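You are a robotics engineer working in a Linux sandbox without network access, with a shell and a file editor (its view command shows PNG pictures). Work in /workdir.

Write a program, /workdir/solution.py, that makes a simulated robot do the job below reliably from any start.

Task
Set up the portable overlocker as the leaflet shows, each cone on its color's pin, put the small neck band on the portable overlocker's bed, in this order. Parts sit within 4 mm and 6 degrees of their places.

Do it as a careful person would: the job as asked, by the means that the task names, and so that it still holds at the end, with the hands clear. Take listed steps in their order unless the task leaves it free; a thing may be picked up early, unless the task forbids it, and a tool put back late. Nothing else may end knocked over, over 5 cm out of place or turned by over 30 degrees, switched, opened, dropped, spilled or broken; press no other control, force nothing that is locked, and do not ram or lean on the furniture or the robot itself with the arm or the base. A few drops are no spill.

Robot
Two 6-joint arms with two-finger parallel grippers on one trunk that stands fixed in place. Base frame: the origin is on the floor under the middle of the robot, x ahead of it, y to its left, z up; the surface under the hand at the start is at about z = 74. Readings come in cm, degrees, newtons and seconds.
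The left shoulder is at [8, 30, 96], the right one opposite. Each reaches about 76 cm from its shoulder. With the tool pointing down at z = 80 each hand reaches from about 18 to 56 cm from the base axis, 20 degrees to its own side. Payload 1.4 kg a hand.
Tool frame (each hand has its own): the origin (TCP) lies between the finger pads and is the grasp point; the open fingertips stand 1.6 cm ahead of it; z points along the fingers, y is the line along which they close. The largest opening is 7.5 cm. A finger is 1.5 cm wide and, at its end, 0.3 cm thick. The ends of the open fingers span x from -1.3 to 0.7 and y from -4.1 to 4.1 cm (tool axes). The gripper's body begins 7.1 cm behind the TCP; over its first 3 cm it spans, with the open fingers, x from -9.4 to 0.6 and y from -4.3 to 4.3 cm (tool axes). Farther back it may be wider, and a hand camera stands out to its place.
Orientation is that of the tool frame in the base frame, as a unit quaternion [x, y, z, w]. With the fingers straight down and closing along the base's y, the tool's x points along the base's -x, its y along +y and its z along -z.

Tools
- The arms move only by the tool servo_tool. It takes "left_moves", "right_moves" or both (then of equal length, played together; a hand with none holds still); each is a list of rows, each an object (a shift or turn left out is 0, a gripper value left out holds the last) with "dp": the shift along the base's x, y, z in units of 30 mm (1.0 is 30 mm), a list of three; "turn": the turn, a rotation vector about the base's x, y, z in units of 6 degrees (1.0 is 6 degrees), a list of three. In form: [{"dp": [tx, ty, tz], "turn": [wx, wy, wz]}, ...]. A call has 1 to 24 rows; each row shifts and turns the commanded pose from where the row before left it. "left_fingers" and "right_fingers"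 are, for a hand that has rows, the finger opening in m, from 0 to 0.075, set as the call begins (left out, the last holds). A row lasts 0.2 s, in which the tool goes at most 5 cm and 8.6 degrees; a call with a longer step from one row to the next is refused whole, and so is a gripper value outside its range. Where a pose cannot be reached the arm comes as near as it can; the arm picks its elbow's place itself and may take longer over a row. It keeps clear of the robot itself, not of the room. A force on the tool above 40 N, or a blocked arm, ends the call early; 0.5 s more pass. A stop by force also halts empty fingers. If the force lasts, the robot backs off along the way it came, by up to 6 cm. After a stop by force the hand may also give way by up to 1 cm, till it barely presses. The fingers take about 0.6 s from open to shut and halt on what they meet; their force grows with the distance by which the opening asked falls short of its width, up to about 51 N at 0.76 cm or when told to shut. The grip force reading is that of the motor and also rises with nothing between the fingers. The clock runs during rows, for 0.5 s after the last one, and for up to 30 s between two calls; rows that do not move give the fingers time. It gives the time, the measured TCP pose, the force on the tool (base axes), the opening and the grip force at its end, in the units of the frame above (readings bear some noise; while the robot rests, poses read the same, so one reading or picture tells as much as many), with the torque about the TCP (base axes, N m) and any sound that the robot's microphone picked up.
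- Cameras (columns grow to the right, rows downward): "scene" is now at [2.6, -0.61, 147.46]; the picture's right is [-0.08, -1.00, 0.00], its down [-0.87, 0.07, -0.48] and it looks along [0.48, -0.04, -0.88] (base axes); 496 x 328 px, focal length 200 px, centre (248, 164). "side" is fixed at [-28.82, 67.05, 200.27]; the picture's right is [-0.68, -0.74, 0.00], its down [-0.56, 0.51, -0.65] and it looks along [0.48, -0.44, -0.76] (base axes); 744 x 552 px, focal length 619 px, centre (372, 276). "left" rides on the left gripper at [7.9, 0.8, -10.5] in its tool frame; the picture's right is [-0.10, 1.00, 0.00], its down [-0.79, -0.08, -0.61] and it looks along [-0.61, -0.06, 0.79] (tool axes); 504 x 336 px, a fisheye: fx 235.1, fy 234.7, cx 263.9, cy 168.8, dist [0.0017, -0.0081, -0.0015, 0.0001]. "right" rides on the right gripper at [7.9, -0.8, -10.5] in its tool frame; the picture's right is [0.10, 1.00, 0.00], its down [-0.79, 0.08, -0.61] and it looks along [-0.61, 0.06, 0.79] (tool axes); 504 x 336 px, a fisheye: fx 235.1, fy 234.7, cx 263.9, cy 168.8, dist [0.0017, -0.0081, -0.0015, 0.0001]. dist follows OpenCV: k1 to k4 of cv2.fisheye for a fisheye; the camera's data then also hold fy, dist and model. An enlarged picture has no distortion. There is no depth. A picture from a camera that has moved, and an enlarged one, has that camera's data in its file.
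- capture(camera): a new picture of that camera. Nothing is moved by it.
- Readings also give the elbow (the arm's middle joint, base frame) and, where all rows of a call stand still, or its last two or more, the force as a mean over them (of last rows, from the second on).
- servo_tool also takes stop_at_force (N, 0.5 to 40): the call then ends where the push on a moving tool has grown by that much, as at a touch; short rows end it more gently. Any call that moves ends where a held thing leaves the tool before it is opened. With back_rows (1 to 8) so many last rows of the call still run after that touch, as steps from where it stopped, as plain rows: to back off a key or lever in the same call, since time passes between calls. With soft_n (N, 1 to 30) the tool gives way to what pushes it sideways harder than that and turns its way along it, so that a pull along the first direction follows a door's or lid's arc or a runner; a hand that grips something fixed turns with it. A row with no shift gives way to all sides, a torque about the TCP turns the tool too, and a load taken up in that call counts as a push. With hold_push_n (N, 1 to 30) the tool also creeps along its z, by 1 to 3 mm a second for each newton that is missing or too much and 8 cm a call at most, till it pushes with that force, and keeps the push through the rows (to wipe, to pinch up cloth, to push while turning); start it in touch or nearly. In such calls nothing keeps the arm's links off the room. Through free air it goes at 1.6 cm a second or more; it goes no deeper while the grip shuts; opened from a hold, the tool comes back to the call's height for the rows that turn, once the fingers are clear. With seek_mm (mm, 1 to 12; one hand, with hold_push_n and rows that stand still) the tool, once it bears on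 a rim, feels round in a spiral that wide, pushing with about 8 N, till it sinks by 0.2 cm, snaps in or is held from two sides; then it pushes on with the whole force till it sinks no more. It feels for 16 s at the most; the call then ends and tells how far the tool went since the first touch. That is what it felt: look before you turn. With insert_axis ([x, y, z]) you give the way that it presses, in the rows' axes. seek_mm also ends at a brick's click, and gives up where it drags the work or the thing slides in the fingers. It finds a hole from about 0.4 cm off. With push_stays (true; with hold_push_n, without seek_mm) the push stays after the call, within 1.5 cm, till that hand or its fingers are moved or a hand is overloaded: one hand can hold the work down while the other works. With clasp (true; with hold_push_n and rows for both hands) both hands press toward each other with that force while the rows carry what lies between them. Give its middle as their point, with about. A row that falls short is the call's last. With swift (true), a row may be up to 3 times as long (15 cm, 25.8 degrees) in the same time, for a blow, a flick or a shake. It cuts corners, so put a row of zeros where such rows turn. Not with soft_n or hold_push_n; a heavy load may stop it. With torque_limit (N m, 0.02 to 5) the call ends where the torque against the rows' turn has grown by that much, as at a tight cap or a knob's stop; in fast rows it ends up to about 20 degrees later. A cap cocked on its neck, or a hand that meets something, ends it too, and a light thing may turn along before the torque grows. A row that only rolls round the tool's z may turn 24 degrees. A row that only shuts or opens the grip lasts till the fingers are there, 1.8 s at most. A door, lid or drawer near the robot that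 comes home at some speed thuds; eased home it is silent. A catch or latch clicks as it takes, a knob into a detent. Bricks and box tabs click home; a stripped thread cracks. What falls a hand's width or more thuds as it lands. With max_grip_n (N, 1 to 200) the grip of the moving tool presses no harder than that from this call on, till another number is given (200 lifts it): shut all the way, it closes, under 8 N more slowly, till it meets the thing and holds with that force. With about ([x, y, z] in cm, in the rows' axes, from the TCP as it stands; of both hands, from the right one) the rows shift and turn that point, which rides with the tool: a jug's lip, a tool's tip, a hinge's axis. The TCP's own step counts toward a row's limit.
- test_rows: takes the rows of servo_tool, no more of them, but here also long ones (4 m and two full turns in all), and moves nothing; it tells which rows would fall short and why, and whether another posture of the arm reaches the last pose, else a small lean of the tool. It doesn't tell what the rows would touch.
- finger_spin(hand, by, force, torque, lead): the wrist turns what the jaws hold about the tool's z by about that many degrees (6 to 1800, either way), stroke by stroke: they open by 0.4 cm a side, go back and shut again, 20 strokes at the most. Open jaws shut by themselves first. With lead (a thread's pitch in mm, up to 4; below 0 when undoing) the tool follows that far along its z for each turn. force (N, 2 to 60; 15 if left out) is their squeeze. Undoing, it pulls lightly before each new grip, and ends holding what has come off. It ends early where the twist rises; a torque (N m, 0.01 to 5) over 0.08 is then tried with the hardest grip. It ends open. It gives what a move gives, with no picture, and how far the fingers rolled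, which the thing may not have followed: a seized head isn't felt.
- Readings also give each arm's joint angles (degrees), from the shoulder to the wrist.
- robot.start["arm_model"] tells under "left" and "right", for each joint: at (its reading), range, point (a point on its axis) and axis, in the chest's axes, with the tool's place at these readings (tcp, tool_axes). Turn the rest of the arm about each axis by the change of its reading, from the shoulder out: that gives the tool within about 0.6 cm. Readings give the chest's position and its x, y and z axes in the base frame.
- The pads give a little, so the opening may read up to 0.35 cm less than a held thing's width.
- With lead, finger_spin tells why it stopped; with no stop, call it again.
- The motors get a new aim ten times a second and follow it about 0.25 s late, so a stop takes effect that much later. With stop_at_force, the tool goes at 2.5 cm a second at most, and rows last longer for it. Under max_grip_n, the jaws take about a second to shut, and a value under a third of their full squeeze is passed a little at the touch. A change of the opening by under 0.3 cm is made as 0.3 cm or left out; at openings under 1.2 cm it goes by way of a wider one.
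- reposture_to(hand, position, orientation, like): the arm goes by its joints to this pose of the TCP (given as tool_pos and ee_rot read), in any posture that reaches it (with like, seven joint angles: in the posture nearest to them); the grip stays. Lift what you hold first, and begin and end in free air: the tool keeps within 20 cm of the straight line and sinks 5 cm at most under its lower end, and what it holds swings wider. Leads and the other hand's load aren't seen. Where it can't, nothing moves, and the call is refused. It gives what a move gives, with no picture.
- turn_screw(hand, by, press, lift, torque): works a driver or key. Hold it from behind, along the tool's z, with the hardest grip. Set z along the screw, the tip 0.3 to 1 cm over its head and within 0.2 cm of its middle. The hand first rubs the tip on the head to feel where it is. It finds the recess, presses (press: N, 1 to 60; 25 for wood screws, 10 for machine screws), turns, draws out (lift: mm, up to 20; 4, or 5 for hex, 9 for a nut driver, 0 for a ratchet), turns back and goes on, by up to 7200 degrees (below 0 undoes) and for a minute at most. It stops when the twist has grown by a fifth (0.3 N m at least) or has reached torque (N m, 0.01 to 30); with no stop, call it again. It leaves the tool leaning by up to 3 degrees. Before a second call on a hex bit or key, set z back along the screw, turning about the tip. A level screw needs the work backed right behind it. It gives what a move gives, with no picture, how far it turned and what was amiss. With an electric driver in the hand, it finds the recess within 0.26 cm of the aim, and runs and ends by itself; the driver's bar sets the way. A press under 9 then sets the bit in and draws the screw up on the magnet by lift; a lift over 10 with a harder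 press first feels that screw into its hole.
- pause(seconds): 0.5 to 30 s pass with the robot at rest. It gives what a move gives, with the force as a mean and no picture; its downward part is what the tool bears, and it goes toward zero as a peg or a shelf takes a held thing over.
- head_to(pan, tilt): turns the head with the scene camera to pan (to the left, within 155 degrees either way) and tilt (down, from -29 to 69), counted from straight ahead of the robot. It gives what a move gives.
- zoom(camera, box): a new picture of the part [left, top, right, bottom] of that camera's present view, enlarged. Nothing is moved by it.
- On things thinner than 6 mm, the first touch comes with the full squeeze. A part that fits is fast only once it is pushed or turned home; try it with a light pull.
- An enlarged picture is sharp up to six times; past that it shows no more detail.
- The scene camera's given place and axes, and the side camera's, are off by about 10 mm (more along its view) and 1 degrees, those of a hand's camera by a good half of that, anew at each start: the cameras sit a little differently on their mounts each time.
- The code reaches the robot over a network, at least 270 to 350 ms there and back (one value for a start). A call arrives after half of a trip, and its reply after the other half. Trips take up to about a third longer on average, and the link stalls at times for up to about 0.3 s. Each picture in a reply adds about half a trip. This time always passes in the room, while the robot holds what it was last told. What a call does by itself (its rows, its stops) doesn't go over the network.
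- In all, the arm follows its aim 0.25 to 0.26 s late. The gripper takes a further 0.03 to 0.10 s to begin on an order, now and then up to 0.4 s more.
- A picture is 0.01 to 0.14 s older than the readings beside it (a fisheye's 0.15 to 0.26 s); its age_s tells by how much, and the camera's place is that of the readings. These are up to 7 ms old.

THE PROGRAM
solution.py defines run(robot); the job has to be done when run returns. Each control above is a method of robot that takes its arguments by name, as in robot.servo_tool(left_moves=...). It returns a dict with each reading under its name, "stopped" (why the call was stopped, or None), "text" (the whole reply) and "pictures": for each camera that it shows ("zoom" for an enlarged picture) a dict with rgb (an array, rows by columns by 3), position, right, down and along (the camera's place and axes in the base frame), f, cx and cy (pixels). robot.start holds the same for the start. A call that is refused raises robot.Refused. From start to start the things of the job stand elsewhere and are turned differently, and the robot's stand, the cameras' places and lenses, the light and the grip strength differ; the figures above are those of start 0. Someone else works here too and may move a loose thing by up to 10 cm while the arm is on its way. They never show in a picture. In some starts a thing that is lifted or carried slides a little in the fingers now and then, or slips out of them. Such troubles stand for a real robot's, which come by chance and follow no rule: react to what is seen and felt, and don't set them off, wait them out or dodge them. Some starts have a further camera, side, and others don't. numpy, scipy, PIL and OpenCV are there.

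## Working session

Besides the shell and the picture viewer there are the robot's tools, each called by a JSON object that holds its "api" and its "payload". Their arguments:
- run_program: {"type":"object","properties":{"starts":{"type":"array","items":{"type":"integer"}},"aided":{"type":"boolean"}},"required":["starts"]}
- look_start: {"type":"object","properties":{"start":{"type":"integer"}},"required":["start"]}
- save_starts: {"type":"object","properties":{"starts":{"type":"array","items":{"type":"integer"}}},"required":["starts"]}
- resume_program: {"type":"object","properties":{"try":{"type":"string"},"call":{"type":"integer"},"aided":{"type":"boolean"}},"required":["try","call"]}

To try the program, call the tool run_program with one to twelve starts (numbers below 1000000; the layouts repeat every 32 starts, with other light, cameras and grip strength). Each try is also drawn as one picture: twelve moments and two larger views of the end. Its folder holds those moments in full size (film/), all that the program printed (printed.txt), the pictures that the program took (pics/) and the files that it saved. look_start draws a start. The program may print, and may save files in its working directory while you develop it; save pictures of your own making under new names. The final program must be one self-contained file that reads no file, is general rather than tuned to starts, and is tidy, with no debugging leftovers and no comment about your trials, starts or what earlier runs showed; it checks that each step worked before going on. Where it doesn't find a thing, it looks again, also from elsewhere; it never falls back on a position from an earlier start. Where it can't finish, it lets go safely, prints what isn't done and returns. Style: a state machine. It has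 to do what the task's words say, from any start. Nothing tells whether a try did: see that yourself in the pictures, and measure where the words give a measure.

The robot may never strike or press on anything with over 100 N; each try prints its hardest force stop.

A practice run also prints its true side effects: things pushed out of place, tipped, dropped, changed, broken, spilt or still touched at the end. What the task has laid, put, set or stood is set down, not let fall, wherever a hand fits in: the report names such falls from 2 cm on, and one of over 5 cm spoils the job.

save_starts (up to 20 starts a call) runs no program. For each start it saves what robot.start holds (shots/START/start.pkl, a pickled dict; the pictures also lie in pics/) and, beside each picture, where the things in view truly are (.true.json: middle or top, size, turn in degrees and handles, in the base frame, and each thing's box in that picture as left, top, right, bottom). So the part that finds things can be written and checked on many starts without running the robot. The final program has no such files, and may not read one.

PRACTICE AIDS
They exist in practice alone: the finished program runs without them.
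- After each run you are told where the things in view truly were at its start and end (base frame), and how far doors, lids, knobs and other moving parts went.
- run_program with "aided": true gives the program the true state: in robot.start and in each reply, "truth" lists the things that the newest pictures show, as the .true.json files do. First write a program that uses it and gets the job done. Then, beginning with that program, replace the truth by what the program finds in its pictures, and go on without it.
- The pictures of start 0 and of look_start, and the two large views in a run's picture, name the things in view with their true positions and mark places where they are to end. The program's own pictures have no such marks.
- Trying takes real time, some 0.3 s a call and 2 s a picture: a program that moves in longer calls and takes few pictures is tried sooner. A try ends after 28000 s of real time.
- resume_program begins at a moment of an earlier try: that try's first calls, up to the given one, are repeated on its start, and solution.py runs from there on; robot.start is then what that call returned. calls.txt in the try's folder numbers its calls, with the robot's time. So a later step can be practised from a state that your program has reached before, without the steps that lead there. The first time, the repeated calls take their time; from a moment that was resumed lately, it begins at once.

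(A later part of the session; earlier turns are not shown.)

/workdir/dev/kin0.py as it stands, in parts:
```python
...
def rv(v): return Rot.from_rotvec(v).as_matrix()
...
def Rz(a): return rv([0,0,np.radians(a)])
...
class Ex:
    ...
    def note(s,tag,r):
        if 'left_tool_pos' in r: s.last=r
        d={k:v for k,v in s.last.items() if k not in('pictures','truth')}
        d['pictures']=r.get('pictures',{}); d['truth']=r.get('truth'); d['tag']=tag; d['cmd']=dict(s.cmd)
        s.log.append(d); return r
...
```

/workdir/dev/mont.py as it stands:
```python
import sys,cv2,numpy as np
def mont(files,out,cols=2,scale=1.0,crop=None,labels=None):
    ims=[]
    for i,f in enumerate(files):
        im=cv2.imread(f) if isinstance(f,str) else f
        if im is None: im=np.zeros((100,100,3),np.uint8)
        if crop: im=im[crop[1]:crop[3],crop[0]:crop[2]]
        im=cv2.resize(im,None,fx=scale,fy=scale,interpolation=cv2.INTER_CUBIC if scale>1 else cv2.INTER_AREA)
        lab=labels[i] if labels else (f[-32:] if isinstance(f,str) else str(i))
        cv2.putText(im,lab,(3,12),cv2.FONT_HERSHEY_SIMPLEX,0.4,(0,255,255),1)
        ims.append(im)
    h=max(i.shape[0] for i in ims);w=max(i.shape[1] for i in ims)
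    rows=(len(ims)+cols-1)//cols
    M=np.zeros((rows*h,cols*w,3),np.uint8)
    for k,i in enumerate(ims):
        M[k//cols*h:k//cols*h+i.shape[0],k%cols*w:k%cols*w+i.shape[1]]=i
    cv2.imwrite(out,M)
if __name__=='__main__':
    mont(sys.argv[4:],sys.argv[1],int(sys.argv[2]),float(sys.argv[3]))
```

View /workdir/tmp/m1.png

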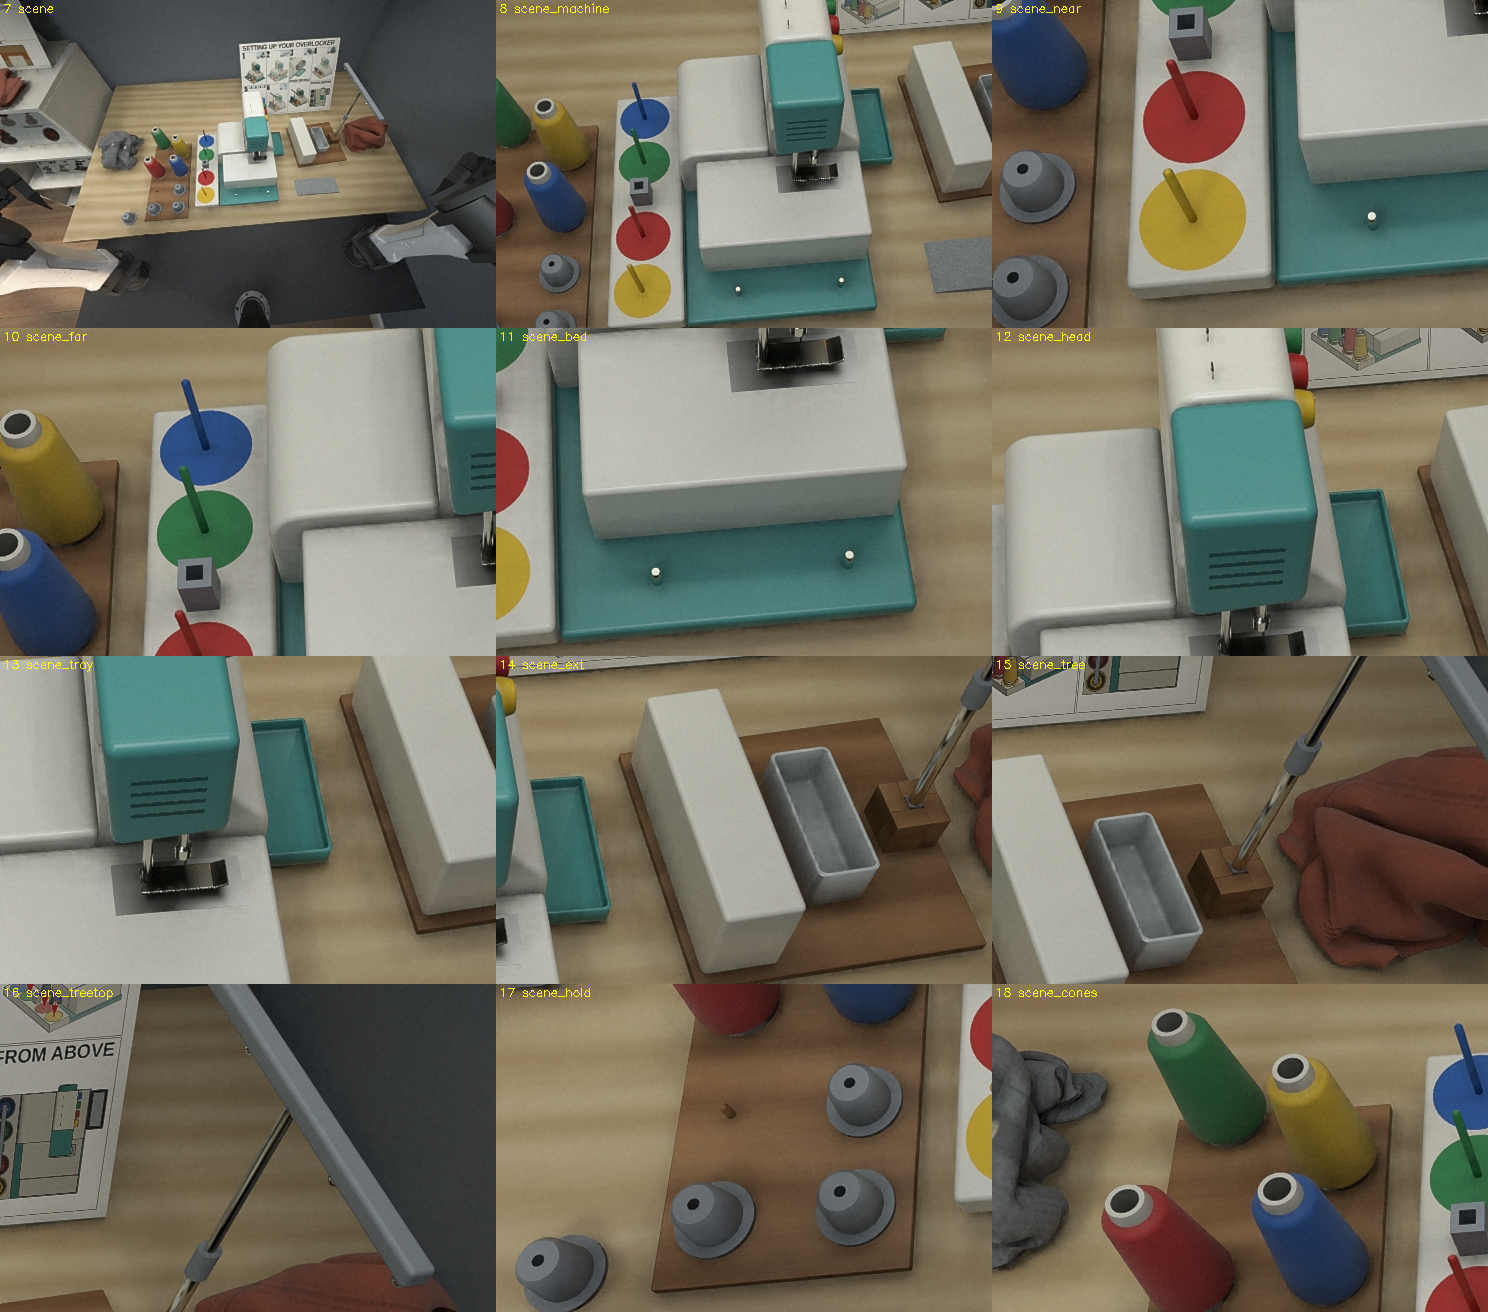

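View /workdir/tmp/m2.png

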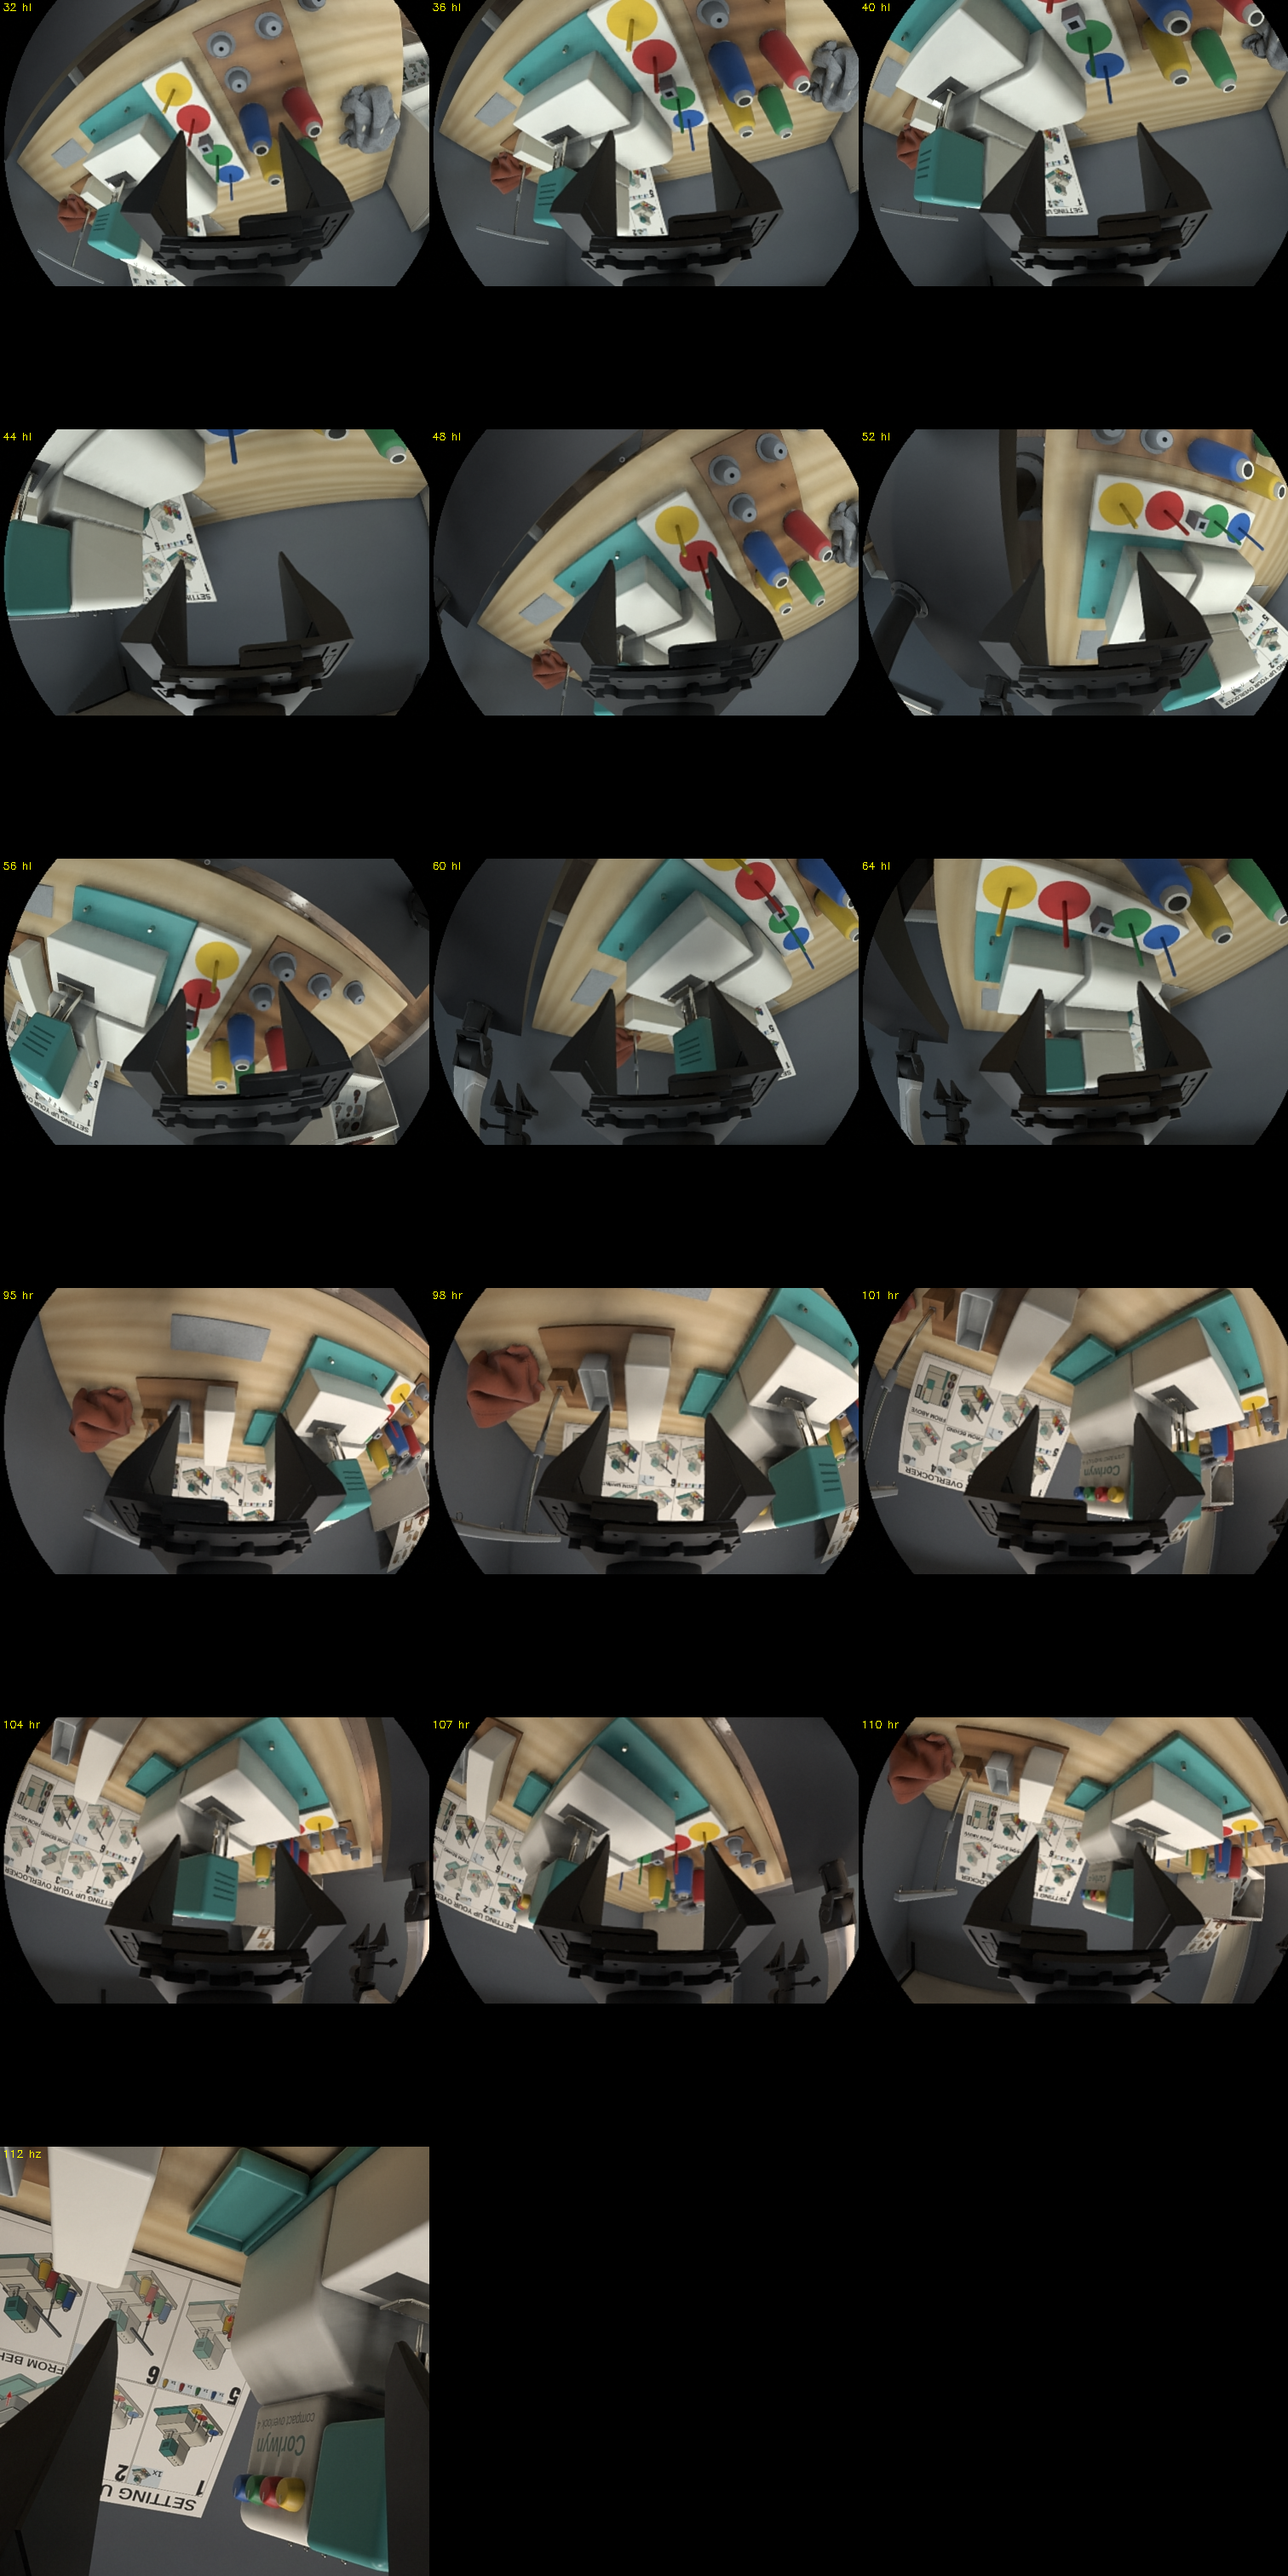

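View /workdir/tmp/m3.png

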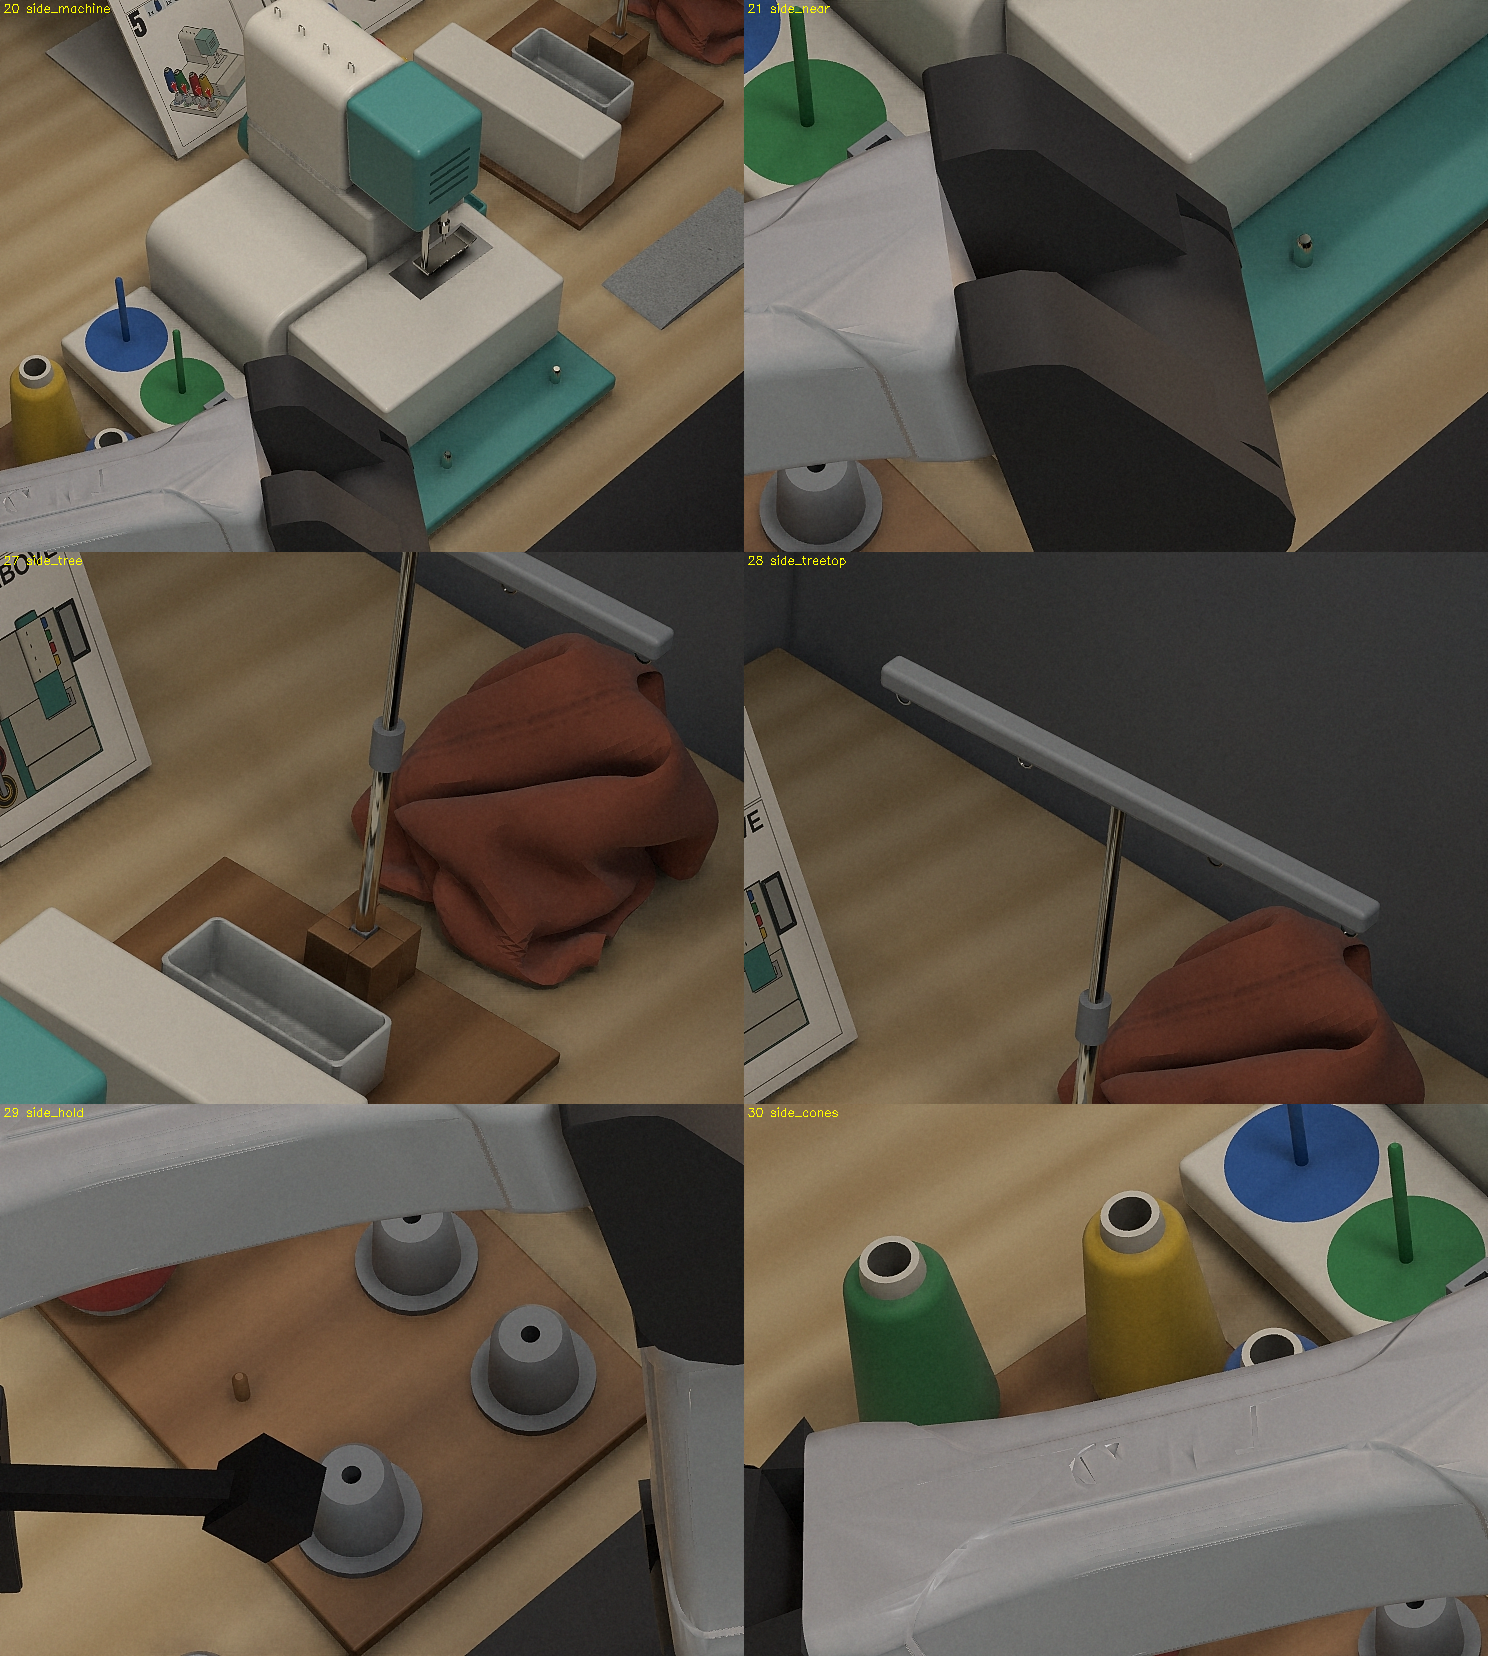

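```bash
cd /workdir
python3 - <<'E'
import pickle,sys,cv2,numpy as np
sys.path.insert(0,'dev')
from mont import *
L=pickle.load(open('runs/004_start0/log.pkl','rb'))
for d in L:
    for t in d['truth'] or []:
        if t['name']=='portable overlocker': print(t); break
    else: continue
    break
g=lambda i:(255*(list(L[i]['pictures'].values())[0]['rgb'][...,::-1]/255.)**.6).astype(np.uint8)
mont([cv2.resize(g(i),(600,420)) for i in (34,46,54,105)]+[g(44)[60:,100:440].repeat(2,0).repeat(2,1)[:420,:600],g(104)[60:,100:440].repeat(2,0).repeat(2,1)[:420,:600]],'tmp/m4.png',2,1)
E
```

```text
{'name': 'portable overlocker', 'centre': [43.5, -0.5, 86.7], 'size': [34.0, 36.4, 25.5], 'yaw': 0.0, 'tilt': 0, 'foot_top_z': [74.0, 99.5]}
```

View /workdir/tmp/m4.png

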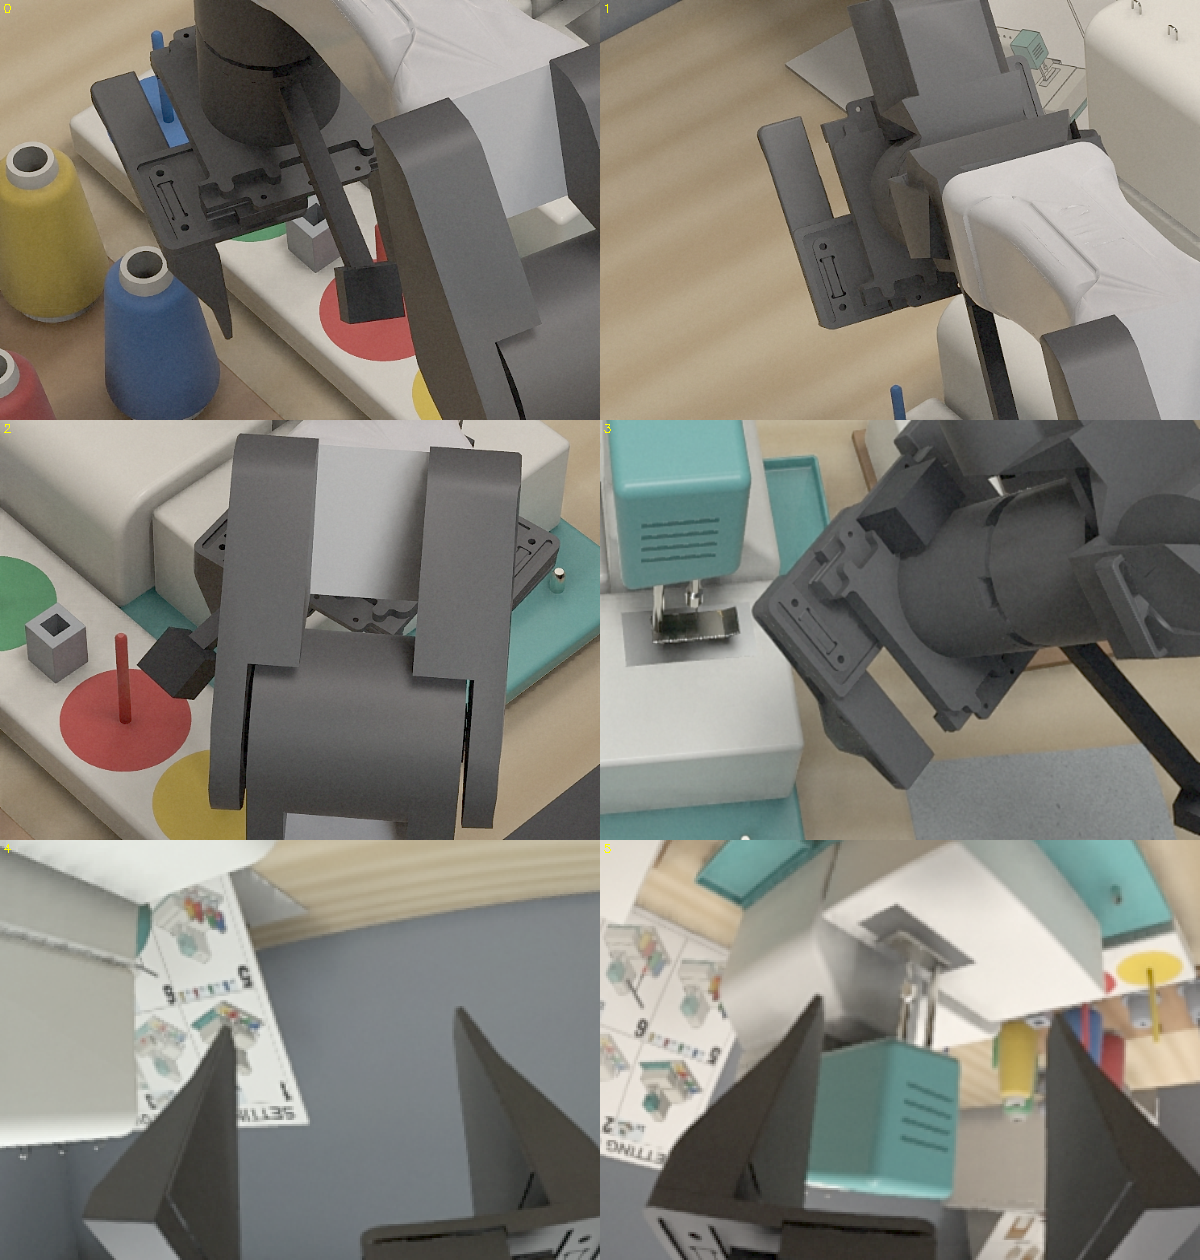

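```bash
cd /workdir; cat > dev/pick0.py <<'E'
import pickle,numpy as np,sys
sys.path.insert(0,'dev')
from kin0 import *
from scipy.optimize import least_squares
np.set_printoptions(suppress=True,precision=2)
L=pickle.load(open('runs/004_start0/log.pkl','rb'))
P=lambda i:list(L[i]['pictures'].values())[0]
org={8:(496,0),9:(992,0),10:(0,328),11:(496,328),12:(992,328),13:(0,656),14:(496,656),15:(992,656),16:(0,984),17:(496,984),18:(992,984),20:(0,0),21:(744,0),27:(0,552),28:(744,552),29:(0,1104),30:(744,1104)}
def nrm(i,u,v):
    p=P(i); return np.array([(u-org[i][0]+.5-p['cx'])/p['f'],(v-org[i][1]+.5-p['cy'])/p['f'],1])
ec=lambda a,b:list(np.array([51,-26.2,82.05])+Rz(4)@[a*9.5,b*2.65,0])
def cal(obs):
    p=P(obs[0][0]); R0=np.array([p['right'],p['down'],p['along']]).T; t0=p['position']
    def f(x):
        R=rv(x[3:])@R0; t=t0+x[:3]; r=[]
        for i,u,v,X in obs:
            c=R.T@(np.array(X)-t); r+=list((c/c[2]-nrm(i,u,v))[:2]*P(i)['f'])
        return np.r_[r,x[:3]*.5,x[3:]*20]
    s=least_squares(f,np.zeros(6)); print(s.x[:3],np.degrees(s.x[3:]),np.abs(s.fun).max())
    return rv(s.x[3:])@R0,t0+s.x[:3]
S=cal([(17,850,1083,(34.5,24.2,78.2)),(17,844,1195,(27.5,24.2,78.2)),(17,693,1204,(27.5,32.8,78.2)),(17,538,1260,(25.2,41.8,77.4)),(18,1169,1022,(56,32.2,86.1)),(18,1291,1069,(51.5,24,86.1)),(18,1125,1198,(42.5,33,86.1)),(18,1277,1189,(42.5,24,86.1)),(14,648,699,ec(1,1)),(14,718,690,ec(1,-1)),(14,804,908,ec(-1,-1)),(14,724,917,ec(-1,1))])
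D=cal([(29,411,1216,(34.5,24.2,78.2)),(29,530,1334,(27.5,24.2,78.2)),(29,351,1474,(27.5,32.8,78.2)),(30,892,1259,(56,32.2,86.1)),(30,1131,1214,(51.5,24,86.1)),(30,1272,1351,(42.5,24,86.1)),(20,414,54,ec(1,1)),(20,450,23,ec(1,-1)),(20,620,123,ec(-1,-1)),(20,585,159,ec(-1,1))])
def ray(i,u,v):
    R,t=S if i<19 else D; d=R@nrm(i,u,v); return t,d/np.linalg.norm(d)
def tri(a,b):
    A=np.zeros((3,3));B=np.zeros(3)
    for o in(a,b):
        t,d=ray(*o); M=np.eye(3)-np.outer(d,d); A+=M;B+=M@t
    return np.linalg.solve(A,B)
def onz(o,z,k=2):
    t,d=ray(*o); return t+d*(z-t[k])/d[k]
if __name__=='__main__':
  for n,a,b in [('blue base',(10,206,447),(20,126,339)),('blue top',(10,186,381),(20,119,279)),('green base',(10,204,530),(20,182,391)),('green top',(10,183,468),(20,176,331)),
   ('studL top',(11,655,572),(20,448,455)),('studR top',(11,849,555),(20,557,369)),('bed FL',(11,583,493),(20,386,413)),('bed FR',(11,905,466),(20,562,276)),('bed BL',(10,305,532),(20,290,323)),('teal FR',(11,915,603),(20,614,378)),
   ('plate BL',(10,154,413),(20,64,339)),('head FL top',(12,1181,514),(20,418,156)),('head FR',(12,1314,505),(20,481,111)),('head BL',(12,1173,406),(20,349,100)),('head FL bot',(12,1196,612),(20,417,231)),
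   ('needle FL',(13,116,915),(20,420,299)),('needle BL',(13,111,865),(20,388,274)),('collar top',(15,1308,742),(27,388,724)),('collar bot',(15,1296,766),(27,386,764)),('block FL',(15,1202,888),(27,372,970)),('block FR',(15,1273,881),(27,420,932)),('rod foot',(15,1236,867),(27,366,931)),('bar near',(16,419,1273),(28,1369,908)),('motor BL',(12,1010,442),(20,160,222)),('motor BR',(12,1160,429),(20,247,159)),('motor FR',(12,1175,612),(20,366,259))]:
    print(n,tri(a,b))
  for n,a,z in [('red',(9,1195,116),76.2),('yel',(9,1192,218),76.2),('redL',(9,1143,118),76.2),('plate FL',(9,1129,284),76.2),('plate FR',(9,1271,274),76.2),('teal FL',(11,560,635),76.2),('sock',(9,1170,9),79.2),('sock',(9,1200,7),79.2),('sock',(9,1204,34),79.2),('sock',(9,1172,36),79.2),('sock foot',(9,1178,59),76.2),('hole',(9,1178,15),79.2),('hole',(9,1195,27),79.2),('tray BR',(13,304,719),76),('tray FR',(13,330,852),76),('tray FR b',(13,326,862),74),('needle FR',(13,241,904),83.5),('bed foot',(11,597,539),76.2),('bed footR',(11,897,513),76.2),('col R',(12,1349,604),83.5),('col R2',(12,1331,500),88)]:
    print(n,onz(a,z))
E
python3 dev/pick0.py
```

```text
[ 0.08  1.42 -0.04] [-0.07 -0.97 -0.5 ] 3.485615707705157
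[-1.78  0.37  0.56] [-0.45 -0.85  0.27] 3.224983732746917
blue base [55.01 13.71 77.54]
blue top [54.88 13.69 85.03]
green base [47.88 13.77 77.66]
green top [47.84 13.75 85.09]
studL top [29.46  2.85 77.83]
studR top [29.43 -9.12 78.01]
bed FL [32.49  6.55 83.54]
bed FR [ 32.45 -12.31  83.99]
bed BL [43.23  6.34 83.92]
teal FR [ 26.69 -13.02  76.03]
plate BL [58.21 17.45 77.77]
head FL top [ 38.66  -2.04 100.18]
head FR [38.92 -8.68 99.91]
head BL [ 46.03  -2.28 100.05]
head FL bot [39.16 -2.86 90.91]
needle FL [38.4  -2.69 83.82]
needle BL [42.06 -2.72 83.65]
collar top [ 52.33 -41.24  90.89]
collar bot [ 52.36 -41.46  88.51]
block FL [ 47.64 -36.13  82.17]
block FR [ 51.16 -44.22  77.22]
rod foot [ 52.31 -41.56  77.96]
bar near [ 38.98 -41.67 103.33]
motor BL [57.04  7.89 85.6 ]
motor BR [58.38 -2.24 84.46]
motor FR [43.64 -1.98 84.44]
red [38.18 13.97 76.2 ]
yel [31.08 14.09 76.2 ]
redL [38.35 17.36 76.2 ]
plate FL [27.17 17.87 76.2 ]
plate FR [26.99  9.24 76.2 ]
teal FL [26.62  8.94 76.2 ]
sock [44.7  15.13 79.2 ]
sock [44.67 13.16 79.2 ]
sock [42.58 12.89 79.2 ]
sock [42.63 14.96 79.2 ]
sock foot [42.55 15.15 76.2 ]
hole [44.19 14.6  79.2 ]
hole [43.17 13.48 79.2 ]
tray BR [ 58.28 -18.79  76.  ]
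tray FR [ 46.41 -18.59  76.  ]
tray FR b [ 46.82 -18.69  74.  ]
needle FR [ 38.59 -10.42  83.5 ]
bed foot [32.71  6.44 76.2 ]
bed footR [ 32.7  -12.86  76.2 ]
col R [ 43.6  -13.08  83.5 ]
col R2 [ 48.47 -12.21  88.  ]
```

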